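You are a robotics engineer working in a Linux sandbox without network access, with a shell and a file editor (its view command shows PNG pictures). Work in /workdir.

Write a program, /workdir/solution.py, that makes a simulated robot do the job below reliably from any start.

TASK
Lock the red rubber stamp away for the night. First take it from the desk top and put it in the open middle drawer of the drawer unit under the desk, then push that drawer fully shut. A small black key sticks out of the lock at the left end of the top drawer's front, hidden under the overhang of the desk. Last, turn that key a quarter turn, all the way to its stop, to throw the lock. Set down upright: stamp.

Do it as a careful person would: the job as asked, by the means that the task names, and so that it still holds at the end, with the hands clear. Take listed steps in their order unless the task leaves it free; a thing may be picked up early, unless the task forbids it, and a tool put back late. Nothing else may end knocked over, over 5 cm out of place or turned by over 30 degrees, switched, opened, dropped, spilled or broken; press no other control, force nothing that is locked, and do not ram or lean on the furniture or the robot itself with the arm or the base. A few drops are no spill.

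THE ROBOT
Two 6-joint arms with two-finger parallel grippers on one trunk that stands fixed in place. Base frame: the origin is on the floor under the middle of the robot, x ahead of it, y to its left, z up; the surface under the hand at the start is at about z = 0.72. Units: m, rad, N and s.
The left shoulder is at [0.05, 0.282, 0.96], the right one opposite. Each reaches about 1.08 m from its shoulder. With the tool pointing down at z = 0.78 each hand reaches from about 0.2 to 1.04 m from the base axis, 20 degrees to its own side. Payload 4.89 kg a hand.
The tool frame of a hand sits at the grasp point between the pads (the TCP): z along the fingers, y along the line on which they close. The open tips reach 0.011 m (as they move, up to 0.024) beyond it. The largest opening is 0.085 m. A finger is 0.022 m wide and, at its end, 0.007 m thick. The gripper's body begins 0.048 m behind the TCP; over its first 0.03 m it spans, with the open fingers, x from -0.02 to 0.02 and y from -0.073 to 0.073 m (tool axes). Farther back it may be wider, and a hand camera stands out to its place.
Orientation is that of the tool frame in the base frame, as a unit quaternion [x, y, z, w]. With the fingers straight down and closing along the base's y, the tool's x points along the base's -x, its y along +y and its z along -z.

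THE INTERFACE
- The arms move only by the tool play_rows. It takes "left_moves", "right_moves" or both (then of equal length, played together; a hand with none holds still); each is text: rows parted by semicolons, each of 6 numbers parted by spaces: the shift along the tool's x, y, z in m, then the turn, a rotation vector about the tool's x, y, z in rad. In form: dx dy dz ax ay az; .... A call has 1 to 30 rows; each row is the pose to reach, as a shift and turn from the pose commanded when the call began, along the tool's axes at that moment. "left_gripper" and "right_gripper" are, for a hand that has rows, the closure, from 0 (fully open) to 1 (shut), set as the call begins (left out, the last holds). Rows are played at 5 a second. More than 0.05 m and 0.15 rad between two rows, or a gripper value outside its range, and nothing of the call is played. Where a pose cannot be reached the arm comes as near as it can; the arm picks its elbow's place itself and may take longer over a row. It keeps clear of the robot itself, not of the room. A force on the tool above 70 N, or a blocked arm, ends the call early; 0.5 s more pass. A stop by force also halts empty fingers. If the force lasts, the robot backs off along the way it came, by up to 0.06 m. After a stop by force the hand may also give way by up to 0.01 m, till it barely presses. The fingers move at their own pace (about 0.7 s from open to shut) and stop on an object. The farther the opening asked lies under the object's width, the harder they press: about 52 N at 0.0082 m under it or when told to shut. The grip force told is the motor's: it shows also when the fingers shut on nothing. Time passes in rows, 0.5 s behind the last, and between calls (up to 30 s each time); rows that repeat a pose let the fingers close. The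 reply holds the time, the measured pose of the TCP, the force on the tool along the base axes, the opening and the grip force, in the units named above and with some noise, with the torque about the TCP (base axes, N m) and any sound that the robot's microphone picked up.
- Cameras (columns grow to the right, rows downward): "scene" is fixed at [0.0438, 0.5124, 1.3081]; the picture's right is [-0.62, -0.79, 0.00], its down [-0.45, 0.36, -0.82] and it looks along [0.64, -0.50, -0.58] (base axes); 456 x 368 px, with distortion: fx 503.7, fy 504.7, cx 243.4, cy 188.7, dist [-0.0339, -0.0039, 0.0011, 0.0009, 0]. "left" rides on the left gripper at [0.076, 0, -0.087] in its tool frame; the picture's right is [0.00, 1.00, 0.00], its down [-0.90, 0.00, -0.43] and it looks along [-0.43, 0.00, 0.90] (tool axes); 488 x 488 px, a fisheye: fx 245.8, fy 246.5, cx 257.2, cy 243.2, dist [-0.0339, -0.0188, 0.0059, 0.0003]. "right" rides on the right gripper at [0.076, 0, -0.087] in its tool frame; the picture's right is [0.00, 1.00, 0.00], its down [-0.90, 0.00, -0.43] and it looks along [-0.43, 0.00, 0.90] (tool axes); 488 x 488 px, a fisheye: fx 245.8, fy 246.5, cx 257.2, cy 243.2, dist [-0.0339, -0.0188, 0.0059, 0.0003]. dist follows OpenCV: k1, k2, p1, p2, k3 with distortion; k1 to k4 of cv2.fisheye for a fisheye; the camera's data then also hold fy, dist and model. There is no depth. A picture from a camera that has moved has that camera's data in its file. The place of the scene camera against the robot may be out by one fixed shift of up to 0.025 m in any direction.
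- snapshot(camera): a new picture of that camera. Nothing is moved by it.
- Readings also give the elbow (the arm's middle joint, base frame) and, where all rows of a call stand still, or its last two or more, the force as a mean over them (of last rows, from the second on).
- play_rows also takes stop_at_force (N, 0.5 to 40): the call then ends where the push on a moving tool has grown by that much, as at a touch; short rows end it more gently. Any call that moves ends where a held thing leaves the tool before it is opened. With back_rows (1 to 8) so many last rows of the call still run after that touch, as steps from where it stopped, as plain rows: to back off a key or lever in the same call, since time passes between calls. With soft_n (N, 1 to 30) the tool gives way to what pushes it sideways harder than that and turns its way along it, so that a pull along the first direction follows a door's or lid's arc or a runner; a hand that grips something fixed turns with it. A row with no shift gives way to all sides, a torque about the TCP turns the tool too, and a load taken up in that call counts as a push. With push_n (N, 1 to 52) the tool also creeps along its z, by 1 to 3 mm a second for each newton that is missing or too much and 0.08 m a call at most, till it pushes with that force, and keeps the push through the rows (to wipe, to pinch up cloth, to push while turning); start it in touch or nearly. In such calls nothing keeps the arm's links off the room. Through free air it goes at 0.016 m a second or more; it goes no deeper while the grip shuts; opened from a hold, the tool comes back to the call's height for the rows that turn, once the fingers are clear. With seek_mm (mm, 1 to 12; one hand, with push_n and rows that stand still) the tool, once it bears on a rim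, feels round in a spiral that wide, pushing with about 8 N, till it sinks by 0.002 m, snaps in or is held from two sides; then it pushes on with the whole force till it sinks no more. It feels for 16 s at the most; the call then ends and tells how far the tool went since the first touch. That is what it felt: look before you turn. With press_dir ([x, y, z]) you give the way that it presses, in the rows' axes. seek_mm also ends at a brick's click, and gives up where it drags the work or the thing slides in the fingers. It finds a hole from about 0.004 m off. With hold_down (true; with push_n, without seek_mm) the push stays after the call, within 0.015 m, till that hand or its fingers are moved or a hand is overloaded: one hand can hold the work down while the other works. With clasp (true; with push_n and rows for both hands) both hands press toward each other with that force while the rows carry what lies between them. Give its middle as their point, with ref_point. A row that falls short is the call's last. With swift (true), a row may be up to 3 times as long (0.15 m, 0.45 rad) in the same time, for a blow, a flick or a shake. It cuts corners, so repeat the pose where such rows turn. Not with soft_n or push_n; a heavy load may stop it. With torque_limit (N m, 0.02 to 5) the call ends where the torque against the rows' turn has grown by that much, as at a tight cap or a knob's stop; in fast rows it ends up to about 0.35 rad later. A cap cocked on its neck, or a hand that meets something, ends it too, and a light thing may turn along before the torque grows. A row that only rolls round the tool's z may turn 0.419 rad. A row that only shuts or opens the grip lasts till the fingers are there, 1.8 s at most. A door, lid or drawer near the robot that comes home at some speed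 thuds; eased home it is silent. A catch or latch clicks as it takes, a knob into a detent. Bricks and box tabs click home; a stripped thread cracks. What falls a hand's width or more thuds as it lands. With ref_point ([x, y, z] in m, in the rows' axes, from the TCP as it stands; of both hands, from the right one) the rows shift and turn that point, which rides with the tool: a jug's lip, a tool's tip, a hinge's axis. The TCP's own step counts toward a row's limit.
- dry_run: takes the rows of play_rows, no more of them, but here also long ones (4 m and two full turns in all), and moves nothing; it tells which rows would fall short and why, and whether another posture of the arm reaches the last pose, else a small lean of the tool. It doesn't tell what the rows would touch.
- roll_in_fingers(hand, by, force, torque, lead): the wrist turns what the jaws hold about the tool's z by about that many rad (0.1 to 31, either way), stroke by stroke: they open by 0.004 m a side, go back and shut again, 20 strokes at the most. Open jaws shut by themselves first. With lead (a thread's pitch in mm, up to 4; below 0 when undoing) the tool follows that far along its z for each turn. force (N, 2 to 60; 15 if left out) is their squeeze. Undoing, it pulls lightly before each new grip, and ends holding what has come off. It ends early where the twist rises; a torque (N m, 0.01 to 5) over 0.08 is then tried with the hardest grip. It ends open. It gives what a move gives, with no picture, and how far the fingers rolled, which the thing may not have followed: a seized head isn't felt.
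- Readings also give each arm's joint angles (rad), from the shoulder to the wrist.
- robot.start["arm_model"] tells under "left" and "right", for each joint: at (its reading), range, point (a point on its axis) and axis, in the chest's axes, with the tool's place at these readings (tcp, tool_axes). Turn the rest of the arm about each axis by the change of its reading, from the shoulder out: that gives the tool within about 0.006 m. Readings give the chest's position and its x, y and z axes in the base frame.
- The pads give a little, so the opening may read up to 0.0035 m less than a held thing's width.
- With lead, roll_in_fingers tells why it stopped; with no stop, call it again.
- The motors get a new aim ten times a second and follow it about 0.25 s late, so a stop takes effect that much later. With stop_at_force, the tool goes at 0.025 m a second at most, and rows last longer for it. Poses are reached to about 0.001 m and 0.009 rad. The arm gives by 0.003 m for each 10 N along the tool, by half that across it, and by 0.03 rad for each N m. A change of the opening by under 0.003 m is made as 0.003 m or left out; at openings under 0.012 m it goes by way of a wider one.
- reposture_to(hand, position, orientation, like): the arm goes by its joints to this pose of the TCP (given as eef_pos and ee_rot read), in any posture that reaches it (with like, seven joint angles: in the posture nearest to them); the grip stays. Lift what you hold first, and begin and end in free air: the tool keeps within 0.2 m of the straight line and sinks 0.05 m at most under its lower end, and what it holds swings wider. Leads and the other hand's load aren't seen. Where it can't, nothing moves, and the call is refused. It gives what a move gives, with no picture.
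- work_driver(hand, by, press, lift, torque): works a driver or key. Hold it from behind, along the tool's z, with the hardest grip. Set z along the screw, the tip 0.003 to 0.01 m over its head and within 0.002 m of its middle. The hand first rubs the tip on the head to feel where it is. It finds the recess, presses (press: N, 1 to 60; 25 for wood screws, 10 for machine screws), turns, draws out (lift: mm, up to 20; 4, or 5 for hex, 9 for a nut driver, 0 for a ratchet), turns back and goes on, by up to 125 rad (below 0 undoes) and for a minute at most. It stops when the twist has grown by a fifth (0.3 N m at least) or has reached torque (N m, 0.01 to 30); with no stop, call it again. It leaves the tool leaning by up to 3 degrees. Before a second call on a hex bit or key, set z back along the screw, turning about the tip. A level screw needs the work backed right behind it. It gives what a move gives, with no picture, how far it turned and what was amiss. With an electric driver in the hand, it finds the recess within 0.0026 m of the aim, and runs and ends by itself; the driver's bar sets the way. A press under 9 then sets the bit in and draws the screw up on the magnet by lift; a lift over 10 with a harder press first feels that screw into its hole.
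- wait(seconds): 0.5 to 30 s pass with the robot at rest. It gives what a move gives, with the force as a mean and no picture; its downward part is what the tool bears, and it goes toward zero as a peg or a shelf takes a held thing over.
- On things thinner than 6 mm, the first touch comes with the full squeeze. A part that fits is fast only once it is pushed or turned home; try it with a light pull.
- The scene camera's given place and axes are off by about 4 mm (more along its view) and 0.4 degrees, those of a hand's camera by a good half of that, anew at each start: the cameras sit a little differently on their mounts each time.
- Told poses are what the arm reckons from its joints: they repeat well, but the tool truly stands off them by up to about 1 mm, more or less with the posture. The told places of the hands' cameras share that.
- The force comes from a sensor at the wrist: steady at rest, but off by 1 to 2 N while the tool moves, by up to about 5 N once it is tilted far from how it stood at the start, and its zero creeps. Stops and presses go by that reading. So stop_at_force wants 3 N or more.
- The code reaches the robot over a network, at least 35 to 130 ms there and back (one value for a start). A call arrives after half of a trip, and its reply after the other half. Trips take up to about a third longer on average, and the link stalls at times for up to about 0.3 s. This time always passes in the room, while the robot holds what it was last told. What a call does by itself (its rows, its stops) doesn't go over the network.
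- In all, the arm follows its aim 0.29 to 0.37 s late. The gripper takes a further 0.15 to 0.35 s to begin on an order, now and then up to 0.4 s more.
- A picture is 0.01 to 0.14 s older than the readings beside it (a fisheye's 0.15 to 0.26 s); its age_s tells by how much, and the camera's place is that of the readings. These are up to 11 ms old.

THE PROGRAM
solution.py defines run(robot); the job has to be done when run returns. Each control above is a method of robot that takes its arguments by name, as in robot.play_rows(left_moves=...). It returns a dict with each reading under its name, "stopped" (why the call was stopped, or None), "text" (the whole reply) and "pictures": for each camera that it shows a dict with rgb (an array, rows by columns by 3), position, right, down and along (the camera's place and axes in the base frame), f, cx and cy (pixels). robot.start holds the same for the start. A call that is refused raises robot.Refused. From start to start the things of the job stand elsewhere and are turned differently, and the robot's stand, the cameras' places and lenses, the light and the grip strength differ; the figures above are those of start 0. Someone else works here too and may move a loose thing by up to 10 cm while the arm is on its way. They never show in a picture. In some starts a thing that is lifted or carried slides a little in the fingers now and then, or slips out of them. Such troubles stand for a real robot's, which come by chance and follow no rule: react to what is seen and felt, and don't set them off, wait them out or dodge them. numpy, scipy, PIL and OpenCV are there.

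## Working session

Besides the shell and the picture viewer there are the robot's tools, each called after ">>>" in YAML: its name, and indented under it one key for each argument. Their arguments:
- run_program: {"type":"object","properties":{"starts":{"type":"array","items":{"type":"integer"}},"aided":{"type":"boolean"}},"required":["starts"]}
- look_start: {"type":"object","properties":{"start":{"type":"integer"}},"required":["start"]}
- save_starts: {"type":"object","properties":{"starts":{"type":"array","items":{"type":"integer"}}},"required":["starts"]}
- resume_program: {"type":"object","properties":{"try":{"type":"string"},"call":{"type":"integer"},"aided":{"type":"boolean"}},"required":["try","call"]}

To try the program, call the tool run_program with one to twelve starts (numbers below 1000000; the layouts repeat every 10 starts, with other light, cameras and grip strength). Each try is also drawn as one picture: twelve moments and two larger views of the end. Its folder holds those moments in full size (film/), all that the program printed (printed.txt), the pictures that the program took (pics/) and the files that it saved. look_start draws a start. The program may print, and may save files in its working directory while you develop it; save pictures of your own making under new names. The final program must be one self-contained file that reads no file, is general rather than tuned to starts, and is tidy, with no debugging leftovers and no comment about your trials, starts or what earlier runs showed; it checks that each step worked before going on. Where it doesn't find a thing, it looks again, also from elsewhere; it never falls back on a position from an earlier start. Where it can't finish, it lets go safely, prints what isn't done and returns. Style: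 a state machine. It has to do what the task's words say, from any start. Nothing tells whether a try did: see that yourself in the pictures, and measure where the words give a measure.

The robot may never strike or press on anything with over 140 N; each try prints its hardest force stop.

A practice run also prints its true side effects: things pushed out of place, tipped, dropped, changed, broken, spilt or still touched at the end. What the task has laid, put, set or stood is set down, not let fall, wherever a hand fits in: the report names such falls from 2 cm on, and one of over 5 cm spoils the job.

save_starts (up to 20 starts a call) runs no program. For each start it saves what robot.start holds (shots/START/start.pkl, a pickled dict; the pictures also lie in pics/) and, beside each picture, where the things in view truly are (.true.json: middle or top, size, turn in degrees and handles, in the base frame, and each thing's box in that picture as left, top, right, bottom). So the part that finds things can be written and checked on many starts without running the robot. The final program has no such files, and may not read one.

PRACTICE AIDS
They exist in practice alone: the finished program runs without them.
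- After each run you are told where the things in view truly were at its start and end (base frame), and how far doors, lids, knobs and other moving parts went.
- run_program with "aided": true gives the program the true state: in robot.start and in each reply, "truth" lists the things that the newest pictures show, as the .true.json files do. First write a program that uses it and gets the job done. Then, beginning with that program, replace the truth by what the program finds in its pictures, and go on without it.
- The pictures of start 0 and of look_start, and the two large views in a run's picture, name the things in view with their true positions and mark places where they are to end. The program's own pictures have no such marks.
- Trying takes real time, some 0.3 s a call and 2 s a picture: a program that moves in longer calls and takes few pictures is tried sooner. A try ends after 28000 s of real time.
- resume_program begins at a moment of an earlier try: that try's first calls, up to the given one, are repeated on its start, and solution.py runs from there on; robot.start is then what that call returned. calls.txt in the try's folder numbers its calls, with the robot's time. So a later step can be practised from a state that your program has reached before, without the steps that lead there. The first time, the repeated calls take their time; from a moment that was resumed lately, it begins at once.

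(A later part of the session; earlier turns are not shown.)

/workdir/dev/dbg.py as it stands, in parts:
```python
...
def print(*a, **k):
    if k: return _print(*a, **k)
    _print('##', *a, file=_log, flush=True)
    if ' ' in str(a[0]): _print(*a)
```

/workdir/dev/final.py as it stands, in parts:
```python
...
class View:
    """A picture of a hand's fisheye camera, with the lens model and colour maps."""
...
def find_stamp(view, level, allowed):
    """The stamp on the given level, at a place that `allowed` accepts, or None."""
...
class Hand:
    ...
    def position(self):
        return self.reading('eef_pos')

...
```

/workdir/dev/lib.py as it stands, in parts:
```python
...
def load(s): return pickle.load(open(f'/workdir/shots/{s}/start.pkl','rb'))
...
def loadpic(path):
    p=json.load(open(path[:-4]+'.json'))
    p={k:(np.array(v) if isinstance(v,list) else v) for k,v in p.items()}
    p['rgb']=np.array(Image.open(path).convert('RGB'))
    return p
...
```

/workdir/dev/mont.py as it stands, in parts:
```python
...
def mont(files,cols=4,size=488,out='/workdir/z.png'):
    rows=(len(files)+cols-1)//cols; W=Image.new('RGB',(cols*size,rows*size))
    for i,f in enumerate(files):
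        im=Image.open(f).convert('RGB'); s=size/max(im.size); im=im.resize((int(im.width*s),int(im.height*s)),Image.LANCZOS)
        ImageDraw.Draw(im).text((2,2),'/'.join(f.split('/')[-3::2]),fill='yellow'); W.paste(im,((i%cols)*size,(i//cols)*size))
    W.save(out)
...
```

View /workdir/z.png

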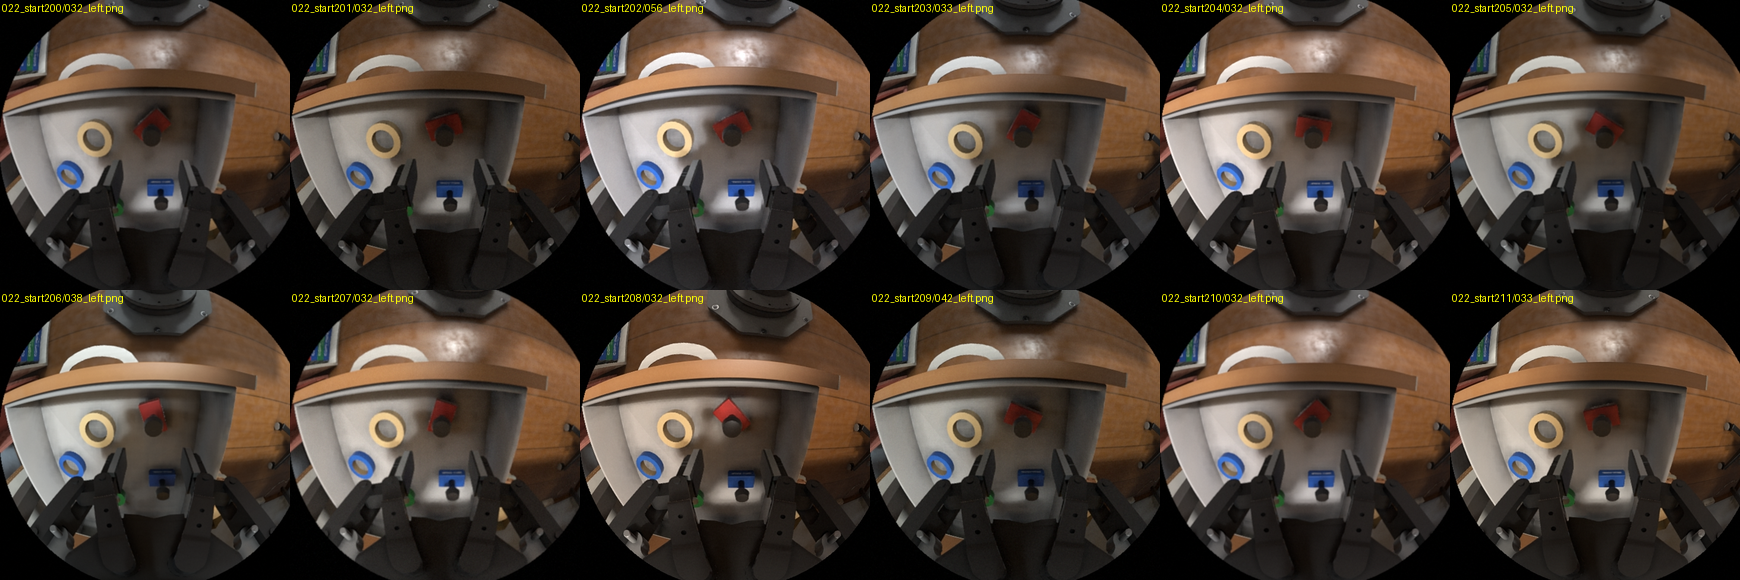

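View /workdir/z2.png

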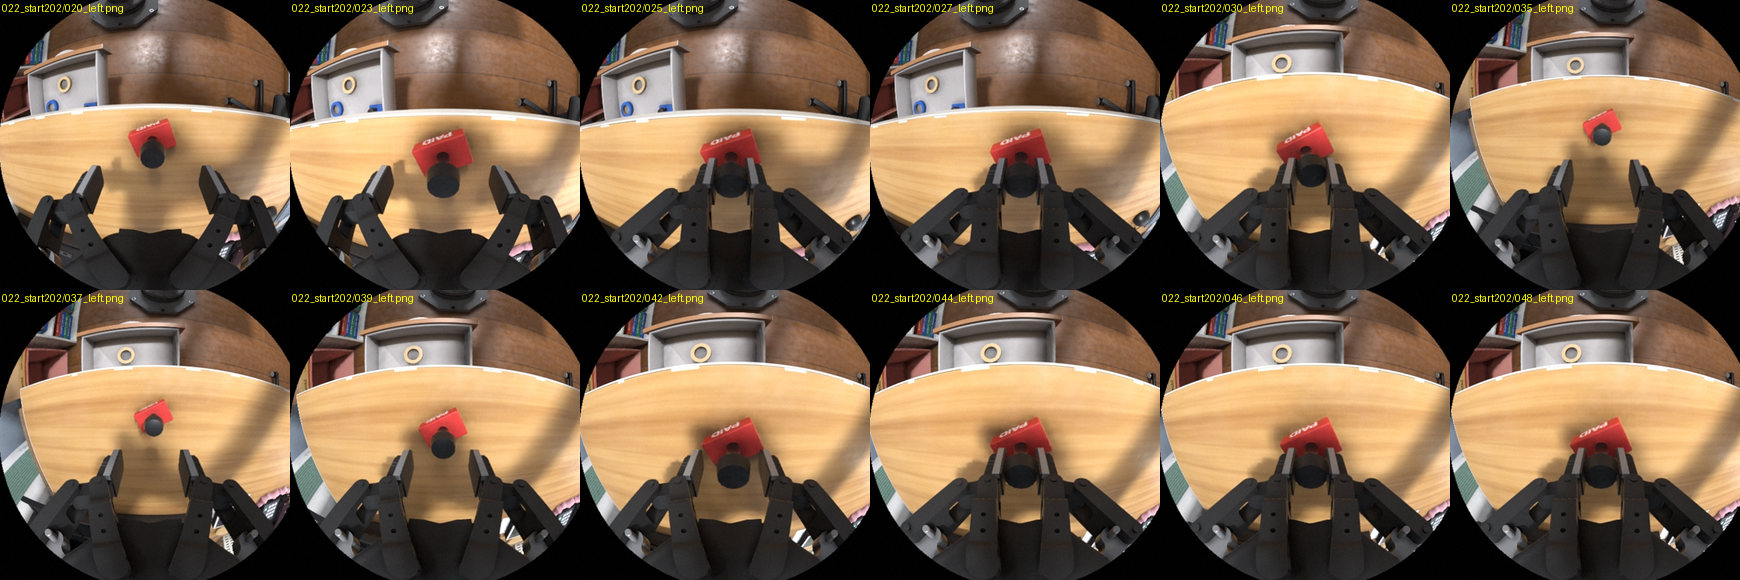

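>>> run_program:
  starts: [5120,7331,12842,23453,34064,45675,56286,67897,78508,89119,90726,91338]

```text
start 5120: the program ran to its end; ended at 131 s after 58 calls; force stops 0; side effects: none; picture: runs/023_start5120/film.png
truly, at the start (base frame, m): paid stamp middle [0.796, 0.066, 0.753], turned -45.0 degrees; inside of the pedestal middle drawer top [0.678, -0.1, 0.367], turned -90.0 degrees; pedestal middle drawer middle [0.658, -0.1, 0.397], slid to 0.34 (shut 0.0, open 0.36); pedestal key middle [0.788, 0.063, 0.517], turned to 0.0 degrees (shut 0.0, open 90.0); printer head cleaning key middle [0.989, -0.392, 0.936], slid to -0.0 (shut 0.0, open 0.002); inkjet printer copy key middle [0.998, -0.392, 0.966], slid to -0.0 (shut 0.0, open 0.002); inkjet printer power key middle [0.993, -0.262, 0.949], slid to -0.0 (shut 0.0, open 0.002); printer paper cassette middle [1.066, -0.232, 0.786], slid to 0.0 (shut 0.0, open 0.3); frilled cloth trim middle [1.026, 0.437, 0.732]; card game box middle [1.032, 0.232, 0.733], turned -81.0 degrees; memo sheet middle [1.025, 0.224, 0.72], its own corners [[0.962, 0.293, 0.72], [0.978, 0.144, 0.72], [1.088, 0.155, 0.721], [1.072, 0.304, 0.72]], 100% lying open; desk telephone speaker key middle [1.052, 0.409, 0.757], slid to -0.0 (shut 0.0, open 0.002); desk telephone hash key middle [1.048, 0.436, 0.755], slid to -0.0 (shut 0.0, open 0.002); desk telephone zero key middle [1.048, 0.456, 0.755], slid to -0.0 (shut 0.0, open 0.002); computer mouse middle [0.935, 0.617, 0.739], turned -28.0 degrees; desk telephone star key middle [1.048, 0.476, 0.755], slid to -0.0 (shut 0.0, open 0.002)
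truly, at the end (base frame, m): pedestal middle drawer middle [0.998, -0.1, 0.397], slid to -0.0 (shut 0.0, open 0.36); pedestal key middle [0.788, 0.063, 0.517], turned to 90.0 degrees (shut 0.0, open 90.0); pedestal top drawer middle [1.009, -0.1, 0.504], slid to 0.0 (shut 0.0, open 0.36); desk fan vanes middle [0.236, -0.704, 0.825], turned to 0.0 degrees (shut 0.0, open 180.0)
truly, parts that move: pedestal middle drawer slides from 0 (shut) to 360 (open) mm: 340 at the start, -0 to 340 on the way, -0 at the end; pedestal key turns from 0 (shut) to 90 (open) degrees: 0 at the start, 0 to 90 on the way, 90 at the end; printer head cleaning key slides from 0 (shut) to 2 (open) mm: -0 at the start, -0 to -0 on the way, -0 at the end; inkjet printer copy key slides from 0 (shut) to 2 (open) mm: -0 at the start, -0 to -0 on the way, -0 at the end; inkjet printer power key slides from 0 (shut) to 2 (open) mm: -0 at the start, -0 to -0 on the way, -0 at the end; printer paper cassette slides from 0 (shut) to 300 (open) mm: 0 at the start, 0 to 0 on the way, 0 at the end; desk telephone speaker key slides from 0 (shut) to 2 (open) mm: -0 at the start, -0 to -0 on the way, -0 at the end; desk telephone hash key slides from 0 (shut) to 2 (open) mm: -0 at the start, -0 to -0 on the way, -0 at the end
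make_room
survey
search_stamp
hover
reach_down
take_hold
lift
carry
set_down
check_stamp
face_drawer
push_drawer
turn_wrist
search_key
aim_at_key
grip_key
turn_key
check_key
withdraw
The stamp is locked away.

start 7331: the program ran to its end; ended at 134 s after 58 calls; force stops 0; side effects: none; picture: runs/023_start7331/film.png
truly, at the start (base frame, m): paid stamp middle [0.876, 0.275, 0.753], turned -73.0 degrees; inside of the pedestal middle drawer top [0.678, -0.1, 0.367], turned -90.0 degrees; pedestal middle drawer middle [0.658, -0.1, 0.397], slid to 0.34 (shut 0.0, open 0.36); pedestal key middle [0.788, 0.063, 0.517], turned to 0.0 degrees (shut 0.0, open 90.0); printer head cleaning key middle [0.989, -0.392, 0.936], slid to -0.0 (shut 0.0, open 0.002); inkjet printer power key middle [0.993, -0.262, 0.949], slid to -0.0 (shut 0.0, open 0.002); inkjet printer copy key middle [0.998, -0.392, 0.966], slid to -0.0 (shut 0.0, open 0.002); printer paper cassette middle [1.066, -0.232, 0.786], slid to 0.0 (shut 0.0, open 0.3); computer mouse middle [0.935, 0.617, 0.739], turned -28.0 degrees; frilled cloth trim middle [1.026, 0.437, 0.732]
truly, at the end (base frame, m): pedestal middle drawer middle [0.998, -0.1, 0.397], slid to -0.0 (shut 0.0, open 0.36); pedestal key middle [0.788, 0.063, 0.517], turned to 90.0 degrees (shut 0.0, open 90.0); pedestal top drawer middle [1.008, -0.1, 0.504], slid to 0.0001 (shut 0.0, open 0.36); desk fan vanes middle [0.236, -0.704, 0.825], turned to 0.0 degrees (shut 0.0, open 180.0)
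truly, parts that move: pedestal middle drawer slides from 0 (shut) to 360 (open) mm: 340 at the start, -0 to 340 on the way, -0 at the end; pedestal key turns from 0 (shut) to 90 (open) degrees: 0 at the start, 0 to 90 on the way, 90 at the end; printer head cleaning key slides from 0 (shut) to 2 (open) mm: -0 at the start, -0 to -0 on the way, -0 at the end; inkjet printer power key slides from 0 (shut) to 2 (open) mm: -0 at the start, -0 to -0 on the way, -0 at the end; inkjet printer copy key slides from 0 (shut) to 2 (open) mm: -0 at the start, -0 to -0 on the way, -0 at the end; printer paper cassette slides from 0 (shut) to 300 (open) mm: 0 at the start, 0 to 0 on the way, 0 at the end; desk telephone speaker key slides from 0 (shut) to 2 (open) mm: -0 at the start, -0 to -0 on the way, -0 at the end; desk telephone hash key slides from 0 (shut) to 2 (open) mm: -0 at the start, -0 to -0 on the way, -0 at the end
make_room
survey
search_stamp
hover
reach_down
take_hold
lift
carry
set_down
check_stamp
face_drawer
push_drawer
turn_wrist
search_key
aim_at_key
grip_key
turn_key
check_key
withdraw
The stamp is locked away.

start 12842: the program ran to its end; ended at 137 s after 62 calls; force stops 0; side effects: none; picture: runs/023_start12842/film.png
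truly, at the start (base frame, m): paid stamp middle [0.723, 0.263, 0.753], turned -68.0 degrees; inside of the pedestal middle drawer top [0.678, -0.15, 0.367], turned -90.0 degrees; pedestal middle drawer middle [0.658, -0.15, 0.397], slid to 0.34 (shut 0.0, open 0.36); pedestal key middle [0.788, 0.013, 0.517], turned to 0.0 degrees (shut 0.0, open 90.0); inkjet printer power key middle [0.993, -0.312, 0.949], slid to -0.0 (shut 0.0, open 0.002); printer head cleaning key middle [0.989, -0.442, 0.936], slid to -0.0 (shut 0.0, open 0.002); inkjet printer copy key middle [0.998, -0.442, 0.966], slid to -0.0 (shut 0.0, open 0.002); printer paper cassette middle [1.066, -0.282, 0.786], slid to 0.0 (shut 0.0, open 0.3)
truly, at the end (base frame, m): pedestal middle drawer middle [0.998, -0.15, 0.397], slid to -0.0 (shut 0.0, open 0.36); pedestal key middle [0.788, 0.013, 0.517], turned to 90.0 degrees (shut 0.0, open 90.0); pedestal top drawer middle [1.008, -0.15, 0.504], slid to 0.0003 (shut 0.0, open 0.36)
truly, parts that move: pedestal middle drawer slides from 0 (shut) to 360 (open) mm: 340 at the start, -0 to 340 on the way, -0 at the end; pedestal key turns from 0 (shut) to 90 (open) degrees: 0 at the start, 0 to 90 on the way, 90 at the end; inkjet printer power key slides from 0 (shut) to 2 (open) mm: -0 at the start, -0 to -0 on the way, -0 at the end; printer head cleaning key slides from 0 (shut) to 2 (open) mm: -0 at the start, -0 to -0 on the way, -0 at the end; inkjet printer copy key slides from 0 (shut) to 2 (open) mm: -0 at the start, -0 to -0 on the way, -0 at the end; printer paper cassette slides from 0 (shut) to 300 (open) mm: 0 at the start, 0 to 0 on the way, 0 at the end; desk telephone speaker key slides from 0 (shut) to 2 (open) mm: -0 at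 the start, -0 to -0 on the way, -0 at the end; desk telephone hash key slides from 0 (shut) to 2 (open) mm: -0 at the start, -0 to -0 on the way, -0 at the end
make_room
survey
search_stamp
hover
reach_down
hover
reach_down
take_hold
lift
carry
set_down
check_stamp
face_drawer
push_drawer
turn_wrist
search_key
aim_at_key
grip_key
turn_key
check_key
withdraw
The stamp is locked away.

start 23453: the program ran to its end; ended at 127 s after 57 calls; force stops 0; side effects: none; picture: runs/023_start23453/film.png
truly, at the start (base frame, m): paid stamp middle [0.781, 0.066, 0.753], turned 152.0 degrees; inside of the pedestal middle drawer top [0.628, -0.1, 0.367], turned -90.0 degrees; pedestal middle drawer middle [0.608, -0.1, 0.397], slid to 0.34 (shut 0.0, open 0.36); pedestal key middle [0.738, 0.063, 0.517], turned to 0.0 degrees (shut 0.0, open 90.0); inkjet printer power key middle [0.943, -0.262, 0.949], slid to -0.0 (shut 0.0, open 0.002); printer head cleaning key middle [0.939, -0.392, 0.936], slid to -0.0 (shut 0.0, open 0.002); printer paper cassette middle [1.016, -0.232, 0.786], slid to 0.0 (shut 0.0, open 0.3); card game box middle [0.982, 0.232, 0.733], turned -81.0 degrees; black tank cap middle [0.999, 0.082, 0.853], turned -90.0 degrees; memo sheet middle [0.975, 0.224, 0.72], its own corners [[0.913, 0.293, 0.72], [0.928, 0.143, 0.72], [1.038, 0.155, 0.721], [1.022, 0.304, 0.72]], 100% lying open
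truly, at the end (base frame, m): pedestal middle drawer middle [0.948, -0.1, 0.397], slid to -0.0 (shut 0.0, open 0.36); pedestal key middle [0.738, 0.063, 0.517], turned to 90.0 degrees (shut 0.0, open 90.0); pedestal top drawer middle [0.958, -0.1, 0.504], slid to 0.0 (shut 0.0, open 0.36); printer head cleaning key middle [0.939, -0.392, 0.936], slid to -0.0 (shut 0.0, open 0.002)
truly, parts that move: pedestal middle drawer slides from 0 (shut) to 360 (open) mm: 340 at the start, -0 to 340 on the way, -0 at the end; pedestal key turns from 0 (shut) to 90 (open) degrees: 0 at the start, 0 to 90 on the way, 90 at the end; inkjet printer power key slides from 0 (shut) to 2 (open) mm: -0 at the start, -0 to -0 on the way, -0 at the end; printer head cleaning key slides from 0 (shut) to 2 (open) mm: -0 at the start, -0 to -0 on the way, -0 at the end; printer paper cassette slides from 0 (shut) to 300 (open) mm: 0 at the start, 0 to 0 on the way, 0 at the end; pedestal top drawer slides from 0 (shut) to 360 (open) mm: 0 at the start, 0 to 0 on the way, 0 at the end; piglet bin lid turns from 0 (shut) to 62 (open) degrees: -0 at the start, -0 to -0 on the way, -0 at the end; pedestal bottom drawer slides from 0 (shut) to 360 (open) mm: 0 at the start, 0 to 0 on the way, 0 at the end
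make_room
survey
search_stamp
hover
reach_down
take_hold
lift
carry
set_down
check_stamp
face_drawer
push_drawer
turn_wrist
search_key
aim_at_key
grip_key
turn_key
check_key
withdraw
The stamp is locked away.

start 34064: the program ran to its end; ended at 126 s after 57 calls; force stops 0; side effects: none; picture: runs/023_start34064/film.png
truly, at the start (base frame, m): paid stamp middle [0.756, 0.123, 0.753], turned 79.0 degrees; inside of the pedestal middle drawer top [0.678, -0.1, 0.367], turned -90.0 degrees; pedestal middle drawer middle [0.658, -0.1, 0.397], slid to 0.34 (shut 0.0, open 0.36); pedestal key middle [0.788, 0.063, 0.517], turned to 0.0 degrees (shut 0.0, open 90.0); inkjet printer power key middle [0.993, -0.262, 0.949], slid to -0.0 (shut 0.0, open 0.002); printer paper cassette middle [1.066, -0.232, 0.786], slid to 0.0 (shut 0.0, open 0.3)
truly, at the end (base frame, m): pedestal middle drawer middle [0.998, -0.1, 0.397], slid to -0.0 (shut 0.0, open 0.36); pedestal key middle [0.788, 0.063, 0.517], turned to 90.0 degrees (shut 0.0, open 90.0); pedestal top drawer middle [1.008, -0.1, 0.504], slid to 0.0 (shut 0.0, open 0.36); desk fan vanes middle [0.236, -0.704, 0.825], turned to 0.0 degrees (shut 0.0, open 180.0)
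truly, parts that move: pedestal middle drawer slides from 0 (shut) to 360 (open) mm: 340 at the start, -0 to 340 on the way, -0 at the end; pedestal key turns from 0 (shut) to 90 (open) degrees: 0 at the start, 0 to 90 on the way, 90 at the end; inkjet printer power key slides from 0 (shut) to 2 (open) mm: -0 at the start, -0 to -0 on the way, -0 at the end; printer paper cassette slides from 0 (shut) to 300 (open) mm: 0 at the start, 0 to 0 on the way, 0 at the end; desk telephone speaker key slides from 0 (shut) to 2 (open) mm: -0 at the start, -0 to -0 on the way, -0 at the end; desk telephone hash key slides from 0 (shut) to 2 (open) mm: -0 at the start, -0 to -0 on the way, -0 at the end; desk telephone nine key slides from 0 (shut) to 2 (open) mm: -0 at the start, -0 to -0 on the way, -0 at the end; desk telephone redial key slides from 0 (shut) to 2 (open) mm: -0 at the start, -0 to -0 on the way, -0 at the end
make_room
survey
search_stamp
hover
reach_down
take_hold
lift
carry
set_down
check_stamp
face_drawer
push_drawer
turn_wrist
search_key
aim_at_key
grip_key
turn_key
check_key
withdraw
The stamp is locked away.

start 45675: the program ran to its end; ended at 144 s after 65 calls; force stops 0; side effects: none; picture: runs/023_start45675/film.png
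truly, at the start (base frame, m): paid stamp middle [0.638, 0.173, 0.753], turned 57.0 degrees; inside of the pedestal middle drawer top [0.628, -0.15, 0.367], turned -90.0 degrees; pedestal middle drawer middle [0.608, -0.15, 0.397], slid to 0.34 (shut 0.0, open 0.36); pedestal key middle [0.738, 0.013, 0.517], turned to 0.0 degrees (shut 0.0, open 90.0); inkjet printer power key middle [0.943, -0.312, 0.949], slid to -0.0 (shut 0.0, open 0.002); printer head cleaning key middle [0.939, -0.442, 0.936], slid to -0.0 (shut 0.0, open 0.002); inkjet printer copy key middle [0.948, -0.442, 0.966], slid to -0.0 (shut 0.0, open 0.002); memo sheet middle [0.975, 0.174, 0.72], its own corners [[0.913, 0.243, 0.72], [0.928, 0.093, 0.72], [1.038, 0.105, 0.721], [1.022, 0.254, 0.72]], 100% lying open; card game box middle [0.982, 0.182, 0.733], turned -81.0 degrees; black tank cap middle [0.999, 0.032, 0.853], turned -90.0 degrees; printer paper cassette middle [1.016, -0.282, 0.786], slid to 0.0 (shut 0.0, open 0.3); black ink tank middle [0.999, 0.032, 0.809], turned -90.0 degrees; yellow tank cap middle [1.043, 0.032, 0.853], turned -90.0 degrees; frilled cloth trim middle [0.976, 0.387, 0.732]
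truly, at the end (base frame, m): pedestal middle drawer middle [0.948, -0.15, 0.397], slid to -0.0 (shut 0.0, open 0.36); pedestal key middle [0.738, 0.013, 0.517], turned to 90.0 degrees (shut 0.0, open 90.0); pedestal top drawer middle [0.958, -0.15, 0.504], slid to 0.0 (shut 0.0, open 0.36); printer head cleaning key middle [0.939, -0.442, 0.936], slid to -0.0 (shut 0.0, open 0.002); inkjet printer copy key middle [0.948, -0.442, 0.966], slid to -0.0 (shut 0.0, open 0.002)
truly, parts that move: pedestal middle drawer slides from 0 (shut) to 360 (open) mm: 340 at the start, -0 to 340 on the way, -0 at the end; pedestal key turns from 0 (shut) to 90 (open) degrees: 0 at the start, 0 to 90 on the way, 90 at the end; inkjet printer power key slides from 0 (shut) to 2 (open) mm: -0 at the start, -0 to -0 on the way, -0 at the end; printer head cleaning key slides from 0 (shut) to 2 (open) mm: -0 at the start, -0 to -0 on the way, -0 at the end; inkjet printer copy key slides from 0 (shut) to 2 (open) mm: -0 at the start, -0 to -0 on the way, -0 at the end; printer paper cassette slides from 0 (shut) to 300 (open) mm: 0 at the start, 0 to 0 on the way, 0 at the end; desk telephone hash key slides from 0 (shut) to 2 (open) mm: -0 at the start, -0 to -0 on the way, -0 at the end; desk telephone zero key slides from 0 (shut) to 2 (open) mm: -0 at the start, -0 to -0 on the way, -0 at the end
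make_room
survey
search_stamp
hover
reach_down
hover
hover
reach_down
take_hold
lift
carry
set_down
check_stamp
face_drawer
push_drawer
turn_wrist
search_key
aim_at_key
grip_key
turn_key
check_key
withdraw
The stamp is locked away.

start 56286: the program ran to its end; ended at 128 s after 57 calls; force stops 0; side effects: none; picture: runs/023_start56286/film.png
truly, at the start (base frame, m): paid stamp middle [0.629, -0.01, 0.753], turned -163.0 degrees; inside of the pedestal middle drawer top [0.578, -0.1, 0.367], turned -90.0 degrees; pedestal middle drawer middle [0.558, -0.1, 0.397], slid to 0.34 (shut 0.0, open 0.36); printer head cleaning key middle [0.889, -0.392, 0.936], slid to -0.0 (shut 0.0, open 0.002); inkjet printer copy key middle [0.898, -0.392, 0.966], slid to -0.0 (shut 0.0, open 0.002); inkjet printer power key middle [0.893, -0.262, 0.949], slid to -0.0 (shut 0.0, open 0.002); black tank cap middle [0.949, 0.082, 0.853], turned -90.0 degrees; card game box middle [0.932, 0.232, 0.733], turned -81.0 degrees; memo sheet middle [0.925, 0.224, 0.72], its own corners [[0.862, 0.293, 0.72], [0.878, 0.144, 0.72], [0.988, 0.155, 0.721], [0.972, 0.304, 0.72]], 100% lying open; printer paper cassette middle [0.966, -0.232, 0.786], slid to 0.0 (shut 0.0, open 0.3); black ink tank middle [0.949, 0.082, 0.809], turned -90.0 degrees; desk telephone speaker key middle [0.952, 0.409, 0.757], slid to -0.0 (shut 0.0, open 0.002); yellow ink tank middle [0.993, 0.082, 0.809], turned -90.0 degrees; frilled cloth trim middle [0.926, 0.437, 0.732]; desk telephone hash key middle [0.948, 0.436, 0.755], slid to -0.0 (shut 0.0, open 0.002); desk telephone nine key middle [0.965, 0.436, 0.762], slid to -0.0 (shut 0.0, open 0.002)
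truly, at the end (base frame, m): pedestal middle drawer middle [0.898, -0.1, 0.397], slid to -0.0 (shut 0.0, open 0.36); pedestal key middle [0.688, 0.063, 0.517], turned to 90.0 degrees (shut 0.0, open 90.0); printer head cleaning key middle [0.889, -0.392, 0.936], slid to -0.0 (shut 0.0, open 0.002); inkjet printer copy key middle [0.898, -0.392, 0.966], slid to -0.0 (shut 0.0, open 0.002); pedestal top drawer middle [0.909, -0.1, 0.504], slid to 0.0 (shut 0.0, open 0.36); inkjet printer power key middle [0.893, -0.262, 0.949], slid to -0.0 (shut 0.0, open 0.002)
truly, parts that move: pedestal middle drawer slides from 0 (shut) to 360 (open) mm: 340 at the start, -0 to 340 on the way, -0 at the end; printer head cleaning key slides from 0 (shut) to 2 (open) mm: -0 at the start, -0 to -0 on the way, -0 at the end; inkjet printer copy key slides from 0 (shut) to 2 (open) mm: -0 at the start, -0 to -0 on the way, -0 at the end; inkjet printer power key slides from 0 (shut) to 2 (open) mm: -0 at the start, -0 to -0 on the way, -0 at the end; printer paper cassette slides from 0 (shut) to 300 (open) mm: 0 at the start, 0 to 0 on the way, 0 at the end; desk telephone speaker key slides from 0 (shut) to 2 (open) mm: -0 at the start, -0 to -0 on the way, -0 at the end; desk telephone hash key slides from 0 (shut) to 2 (open) mm: -0 at the start, -0 to -0 on the way, -0 at the end; desk telephone nine key slides from 0 (shut) to 2 (open) mm: -0 at the start, -0 to -0 on the way, -0 at the end
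make_room
survey
search_stamp
hover
reach_down
take_hold
lift
carry
set_down
check_stamp
face_drawer
push_drawer
turn_wrist
search_key
aim_at_key
grip_key
turn_key
check_key
withdraw
The stamp is locked away.

start 67897: the program ran to its end; ended at 135 s after 58 calls; force stops 0; side effects: none; picture: runs/023_start67897/film.png
truly, at the start (base frame, m): paid stamp middle [0.754, -0.02, 0.753], turned -16.0 degrees; inside of the pedestal middle drawer top [0.678, -0.15, 0.367], turned -90.0 degrees; pedestal middle drawer middle [0.658, -0.15, 0.397], slid to 0.34 (shut 0.0, open 0.36); pedestal key middle [0.788, 0.013, 0.517], turned to 0.0 degrees (shut 0.0, open 90.0); inkjet printer power key middle [0.993, -0.312, 0.949], slid to -0.0 (shut 0.0, open 0.002); printer head cleaning key middle [0.989, -0.442, 0.936], slid to -0.0 (shut 0.0, open 0.002); inkjet printer copy key middle [0.998, -0.442, 0.966], slid to -0.0 (shut 0.0, open 0.002)
truly, at the end (base frame, m): pedestal middle drawer middle [0.998, -0.15, 0.397], slid to -0.0 (shut 0.0, open 0.36); pedestal key middle [0.788, 0.013, 0.517], turned to 90.0 degrees (shut 0.0, open 90.0); pedestal top drawer middle [1.008, -0.15, 0.504], slid to 0.0 (shut 0.0, open 0.36)
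truly, parts that move: pedestal middle drawer slides from 0 (shut) to 360 (open) mm: 340 at the start, -0 to 340 on the way, -0 at the end; pedestal key turns from 0 (shut) to 90 (open) degrees: 0 at the start, 0 to 90 on the way, 90 at the end; inkjet printer power key slides from 0 (shut) to 2 (open) mm: -0 at the start, -0 to -0 on the way, -0 at the end; printer head cleaning key slides from 0 (shut) to 2 (open) mm: -0 at the start, -0 to -0 on the way, -0 at the end; inkjet printer copy key slides from 0 (shut) to 2 (open) mm: -0 at the start, -0 to -0 on the way, -0 at the end; printer paper cassette slides from 0 (shut) to 300 (open) mm: 0 at the start, 0 to 0 on the way, 0 at the end; pedestal top drawer slides from 0 (shut) to 360 (open) mm: 0 at the start, 0 to 0 on the way, 0 at the end; piglet bin lid turns from 0 (shut) to 62 (open) degrees: -0 at the start, -0 to -0 on the way, -0 at the end
make_room
survey
search_stamp
hover
reach_down
take_hold
lift
carry
set_down
check_stamp
face_drawer
push_drawer
turn_wrist
search_key
aim_at_key
grip_key
turn_key
check_key
withdraw
The stamp is locked away.

start 78508: the program ran to its end; ended at 130 s after 57 calls; force stops 0; side effects: none; picture: runs/023_start78508/film.png
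truly, at the start (base frame, m): paid stamp middle [0.63, -0.139, 0.753], turned 41.0 degrees; inside of the pedestal middle drawer top [0.578, -0.2, 0.367], turned -90.0 degrees; pedestal middle drawer middle [0.558, -0.2, 0.397], slid to 0.34 (shut 0.0, open 0.36); printer head cleaning key middle [0.889, -0.492, 0.936], slid to -0.0 (shut 0.0, open 0.002); black tank cap middle [0.949, -0.018, 0.853], turned -90.0 degrees; card game box middle [0.932, 0.132, 0.733], turned -81.0 degrees; black ink tank middle [0.949, -0.018, 0.809], turned -90.0 degrees; memo sheet middle [0.925, 0.124, 0.72], its own corners [[0.862, 0.193, 0.72], [0.878, 0.044, 0.72], [0.988, 0.055, 0.721], [0.972, 0.204, 0.72]], 100% lying open; printer paper cassette middle [0.966, -0.332, 0.786], slid to 0.0 (shut 0.0, open 0.3); yellow tank cap middle [0.993, -0.018, 0.853], turned -90.0 degrees; yellow ink tank middle [0.993, -0.018, 0.809], turned -90.0 degrees; desk telephone speaker key middle [0.952, 0.309, 0.757], slid to -0.0 (shut 0.0, open 0.002); cyan tank cap middle [1.037, -0.018, 0.853], turned -90.0 degrees; frilled cloth trim middle [0.926, 0.337, 0.732]; ink tank block middle [1.015, -0.018, 0.801], turned -90.0 degrees; desk telephone hash key middle [0.948, 0.336, 0.755], slid to -0.0 (shut 0.0, open 0.002)
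truly, at the end (base frame, m): pedestal middle drawer middle [0.898, -0.2, 0.397], slid to -0.0 (shut 0.0, open 0.36); pedestal key middle [0.688, -0.037, 0.517], turned to 90.0 degrees (shut 0.0, open 90.0); inkjet printer power key middle [0.893, -0.362, 0.949], slid to -0.0 (shut 0.0, open 0.002); printer head cleaning key middle [0.889, -0.492, 0.936], slid to -0.0 (shut 0.0, open 0.002); inkjet printer copy key middle [0.898, -0.492, 0.966], slid to -0.0 (shut 0.0, open 0.002); pedestal top drawer middle [0.909, -0.2, 0.504], slid to 0.0 (shut 0.0, open 0.36)
truly, parts that move: pedestal middle drawer slides from 0 (shut) to 360 (open) mm: 340 at the start, -0 to 340 on the way, -0 at the end; printer head cleaning key slides from 0 (shut) to 2 (open) mm: -0 at the start, -0 to -0 on the way, -0 at the end; printer paper cassette slides from 0 (shut) to 300 (open) mm: 0 at the start, 0 to 0 on the way, 0 at the end; desk telephone speaker key slides from 0 (shut) to 2 (open) mm: -0 at the start, -0 to -0 on the way, -0 at the end; desk telephone hash key slides from 0 (shut) to 2 (open) mm: -0 at the start, -0 to -0 on the way, -0 at the end; inkjet printer power key slides from 0 (shut) to 2 (open) mm: -0 at the start, -0 to -0 on the way, -0 at the end; pedestal top drawer slides from 0 (shut) to 360 (open) mm: 0 at the start, 0 to 0 on the way, 0 at the end; piglet bin lid turns from 0 (shut) to 62 (open) degrees: -0 at the start, -0 to -0 on the way, -0 at the end
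make_room
survey
search_stamp
hover
reach_down
take_hold
lift
carry
set_down
check_stamp
face_drawer
push_drawer
turn_wrist
search_key
aim_at_key
grip_key
turn_key
check_key
withdraw
The stamp is locked away.

start 89119: the program ran to its end; ended at 129 s after 57 calls; force stops 0; side effects: none; picture: runs/023_start89119/film.png
truly, at the start (base frame, m): paid stamp middle [0.617, 0.118, 0.753], turned 67.0 degrees; inside of the pedestal middle drawer top [0.628, -0.1, 0.367], turned -90.0 degrees; pedestal middle drawer middle [0.608, -0.1, 0.397], slid to 0.34 (shut 0.0, open 0.36); inkjet printer power key middle [0.943, -0.262, 0.949], slid to -0.0 (shut 0.0, open 0.002); printer head cleaning key middle [0.939, -0.392, 0.936], slid to -0.0 (shut 0.0, open 0.002); inkjet printer copy key middle [0.948, -0.392, 0.966], slid to -0.0 (shut 0.0, open 0.002); printer paper cassette middle [1.016, -0.232, 0.786], slid to 0.0 (shut 0.0, open 0.3); frilled cloth trim middle [0.976, 0.437, 0.732]; desk telephone speaker key middle [1.002, 0.409, 0.757], slid to -0.0 (shut 0.0, open 0.002); card game box middle [0.982, 0.232, 0.733], turned -81.0 degrees; desk telephone hash key middle [0.998, 0.436, 0.755], slid to -0.0 (shut 0.0, open 0.002); memo sheet middle [0.975, 0.224, 0.72], its own corners [[0.913, 0.293, 0.72], [0.928, 0.143, 0.72], [1.038, 0.155, 0.721], [1.022, 0.304, 0.72]], 100% lying open; desk telephone zero key middle [0.998, 0.456, 0.755], slid to -0.0 (shut 0.0, open 0.002); desk telephone nine key middle [1.015, 0.436, 0.762], slid to -0.0 (shut 0.0, open 0.002); desk telephone star key middle [0.998, 0.476, 0.755], slid to -0.0 (shut 0.0, open 0.002); desk telephone eight key middle [1.015, 0.456, 0.762], slid to -0.0 (shut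 0.0, open 0.002)
truly, at the end (base frame, m): pedestal middle drawer middle [0.948, -0.1, 0.397], slid to -0.0 (shut 0.0, open 0.36); pedestal key middle [0.738, 0.063, 0.517], turned to 90.0 degrees (shut 0.0, open 90.0); pedestal top drawer middle [0.958, -0.1, 0.504], slid to 0.0 (shut 0.0, open 0.36)
truly, parts that move: pedestal middle drawer slides from 0 (shut) to 360 (open) mm: 340 at the start, -0 to 340 on the way, -0 at the end; inkjet printer power key slides from 0 (shut) to 2 (open) mm: -0 at the start, -0 to -0 on the way, -0 at the end; printer head cleaning key slides from 0 (shut) to 2 (open) mm: -0 at the start, -0 to -0 on the way, -0 at the end; inkjet printer copy key slides from 0 (shut) to 2 (open) mm: -0 at the start, -0 to -0 on the way, -0 at the end; printer paper cassette slides from 0 (shut) to 300 (open) mm: 0 at the start, 0 to 0 on the way, 0 at the end; desk telephone speaker key slides from 0 (shut) to 2 (open) mm: -0 at the start, -0 to -0 on the way, -0 at the end; desk telephone hash key slides from 0 (shut) to 2 (open) mm: -0 at the start, -0 to -0 on the way, -0 at the end; desk telephone zero key slides from 0 (shut) to 2 (open) mm: -0 at the start, -0 to -0 on the way, -0 at the end
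make_room
survey
search_stamp
hover
reach_down
take_hold
lift
carry
set_down
check_stamp
face_drawer
push_drawer
turn_wrist
search_key
aim_at_key
grip_key
turn_key
check_key
withdraw
The stamp is locked away.

start 90726: the program ran to its end; ended at 131 s after 57 calls; force stops 0; side effects: none; picture: runs/023_start90726/film.png
truly, at the start (base frame, m): paid stamp middle [0.629, -0.01, 0.753], turned -163.0 degrees; inside of the pedestal middle drawer top [0.578, -0.1, 0.367], turned -90.0 degrees; pedestal middle drawer middle [0.558, -0.1, 0.397], slid to 0.34 (shut 0.0, open 0.36); inkjet printer power key middle [0.893, -0.262, 0.949], slid to -0.0 (shut 0.0, open 0.002); card game box middle [0.932, 0.232, 0.733], turned -81.0 degrees; memo sheet middle [0.925, 0.224, 0.72], its own corners [[0.863, 0.293, 0.72], [0.878, 0.143, 0.72], [0.988, 0.155, 0.721], [0.972, 0.304, 0.72]], 100% lying open; black tank cap middle [0.949, 0.082, 0.853], turned -90.0 degrees; black ink tank middle [0.949, 0.082, 0.809], turned -90.0 degrees; desk telephone speaker key middle [0.952, 0.409, 0.757], slid to -0.0 (shut 0.0, open 0.002); frilled cloth trim middle [0.926, 0.437, 0.732]; desk telephone hash key middle [0.948, 0.436, 0.755], slid to -0.0 (shut 0.0, open 0.002); desk telephone zero key middle [0.948, 0.456, 0.755], slid to -0.0 (shut 0.0, open 0.002); desk telephone nine key middle [0.965, 0.436, 0.762], slid to -0.0 (shut 0.0, open 0.002); yellow tank cap middle [0.993, 0.082, 0.853], turned -90.0 degrees; desk telephone star key middle [0.948, 0.476, 0.755], slid to -0.0 (shut 0.0, open 0.002); desk telephone eight key middle [0.965, 0.456, 0.762], slid to -0.0 (shut 0.0, open 0.002)
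truly, at the end (base frame, m): pedestal middle drawer middle [0.898, -0.1, 0.397], slid to -0.0 (shut 0.0, open 0.36); pedestal key middle [0.688, 0.063, 0.517], turned to 90.0 degrees (shut 0.0, open 90.0); pedestal top drawer middle [0.908, -0.1, 0.504], slid to 0.0 (shut 0.0, open 0.36)
truly, parts that move: pedestal middle drawer slides from 0 (shut) to 360 (open) mm: 340 at the start, -0 to 340 on the way, -0 at the end; inkjet printer power key slides from 0 (shut) to 2 (open) mm: -0 at the start, -0 to -0 on the way, -0 at the end; desk telephone speaker key slides from 0 (shut) to 2 (open) mm: -0 at the start, -0 to -0 on the way, -0 at the end; desk telephone hash key slides from 0 (shut) to 2 (open) mm: -0 at the start, -0 to -0 on the way, -0 at the end; desk telephone zero key slides from 0 (shut) to 2 (open) mm: -0 at the start, -0 to -0 on the way, -0 at the end; desk telephone nine key slides from 0 (shut) to 2 (open) mm: -0 at the start, -0 to -0 on the way, -0 at the end; desk telephone star key slides from 0 (shut) to 2 (open) mm: -0 at the start, -0 to -0 on the way, -0 at the end; desk telephone eight key slides from 0 (shut) to 2 (open) mm: -0 at the start, -0 to -0 on the way, -0 at the end
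make_room
survey
search_stamp
hover
reach_down
take_hold
lift
carry
set_down
check_stamp
face_drawer
push_drawer
turn_wrist
search_key
aim_at_key
grip_key
turn_key
check_key
withdraw
The stamp is locked away.

start 91338: the program ran to its end; ended at 129 s after 57 calls; force stops 0; side effects: none; picture: runs/023_start91338/film.png
truly, at the start (base frame, m): paid stamp middle [0.63, -0.139, 0.753], turned 41.0 degrees; inside of the pedestal middle drawer top [0.578, -0.2, 0.367], turned -90.0 degrees; pedestal middle drawer middle [0.558, -0.2, 0.397], slid to 0.34 (shut 0.0, open 0.36); pedestal key middle [0.688, -0.037, 0.517], turned to 0.0 degrees (shut 0.0, open 90.0); inkjet printer power key middle [0.893, -0.362, 0.949], slid to -0.0 (shut 0.0, open 0.002); card game box middle [0.932, 0.132, 0.733], turned -81.0 degrees; memo sheet middle [0.925, 0.124, 0.72], its own corners [[0.862, 0.193, 0.72], [0.878, 0.044, 0.72], [0.988, 0.055, 0.721], [0.972, 0.204, 0.72]], 100% lying open; black ink tank middle [0.949, -0.018, 0.809], turned -90.0 degrees
truly, at the end (base frame, m): pedestal middle drawer middle [0.898, -0.2, 0.397], slid to -0.0 (shut 0.0, open 0.36); pedestal key middle [0.688, -0.037, 0.517], turned to 90.0 degrees (shut 0.0, open 90.0); inkjet printer power key middle [0.893, -0.362, 0.949], slid to -0.0 (shut 0.0, open 0.002); pedestal top drawer middle [0.908, -0.2, 0.504], slid to 0.0002 (shut 0.0, open 0.36)
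truly, parts that move: pedestal middle drawer slides from 0 (shut) to 360 (open) mm: 340 at the start, -0 to 340 on the way, -0 at the end; pedestal key turns from 0 (shut) to 90 (open) degrees: 0 at the start, 0 to 90 on the way, 90 at the end; inkjet printer power key slides from 0 (shut) to 2 (open) mm: -0 at the start, -0 to -0 on the way, -0 at the end; printer paper cassette slides from 0 (shut) to 300 (open) mm: 0 at the start, 0 to 0 on the way, 0 at the end; pedestal top drawer slides from 0 (shut) to 360 (open) mm: 0 at the start, 0 to 0.2 on the way, 0.2 at the end; piglet bin lid turns from 0 (shut) to 62 (open) degrees: -0 at the start, -0 to -0 on the way, -0 at the end; pedestal bottom drawer slides from 0 (shut) to 360 (open) mm: 0 at the start, 0 to 0 on the way, 0 at the end
make_room
survey
search_stamp
hover
reach_down
take_hold
lift
carry
set_down
check_stamp
face_drawer
push_drawer
turn_wrist
search_key
aim_at_key
grip_key
turn_key
check_key
withdraw
The stamp is locked away.
```

```bash
cd /workdir && python3 - <<'EOF'
import glob,json,sys
sys.path.insert(0,'dev'); from mont import mont
from lib import loadpic
import final as F, numpy as np
fs=[]
for d in sorted(glob.glob('runs/023_start*')):
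    c=[f for f in sorted(glob.glob(d+'/pics/*left.png')) if (lambda j: j['position'][2]<.65 and j['along'][2]<-.8)(json.load(open(f[:-4]+'.json')))]
    fs.append(c[-1])
mont(fs,6,260,'/workdir/z.png')
for n in (12842,45675):
    out=[]
    for f in sorted(glob.glob(f'runs/023_start{n}/pics/*left.png'))[3:10]:
        v=F.View(loadpic(f))
        if .89<v.position[2]<.98:
            S=F.find_stamp(v,.72,lambda p:np.linalg.norm(p[:2]-v.position[:2])<.25); out.append(S and S.foot[:2].round(3).tolist())
    print(n,out)
EOF
md5sum solution.py runs/022_start200/solution.py runs/023_start91338/solution.py
```

```text
12842 [[0.724, 0.262], [0.714, 0.32], [0.714, 0.319], [0.715, 0.319]]
45675 [[0.641, 0.177], [0.654, 0.107], [0.67, 0.096], [0.668, 0.097], [0.668, 0.098]]
29a42708a2d05ee172627558d1e0678b  solution.py
29a42708a2d05ee172627558d1e0678b  runs/022_start200/solution.py
29a42708a2d05ee172627558d1e0678b  runs/023_start91338/solution.py
```

View /workdir/z.png

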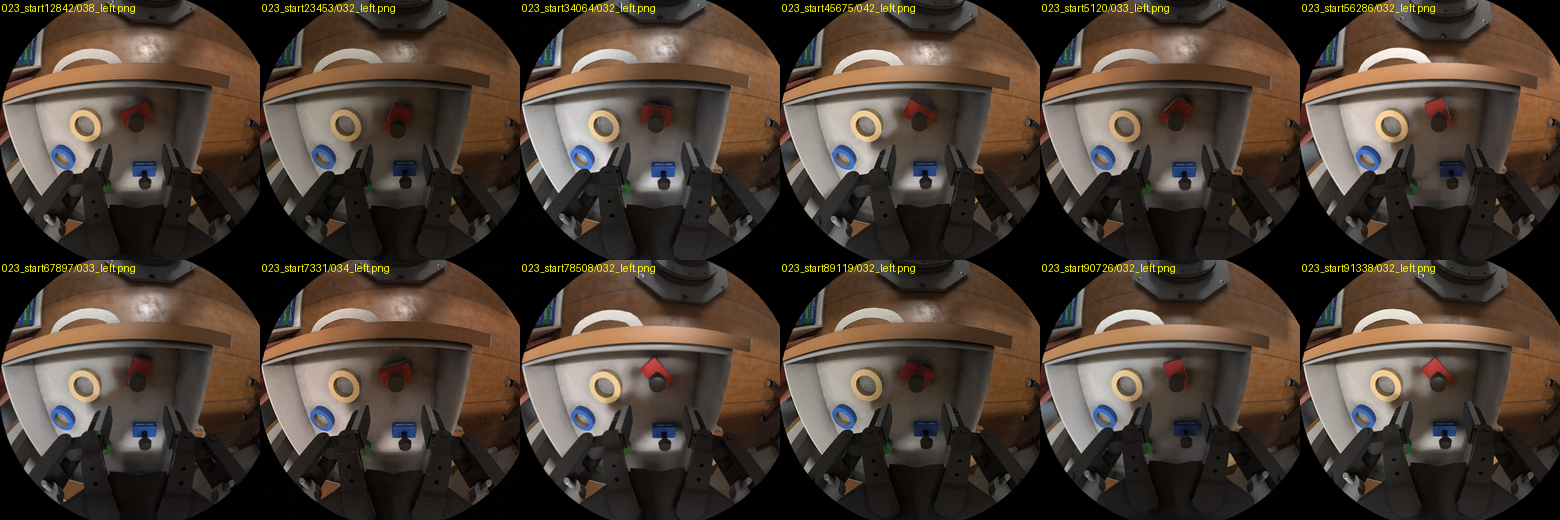

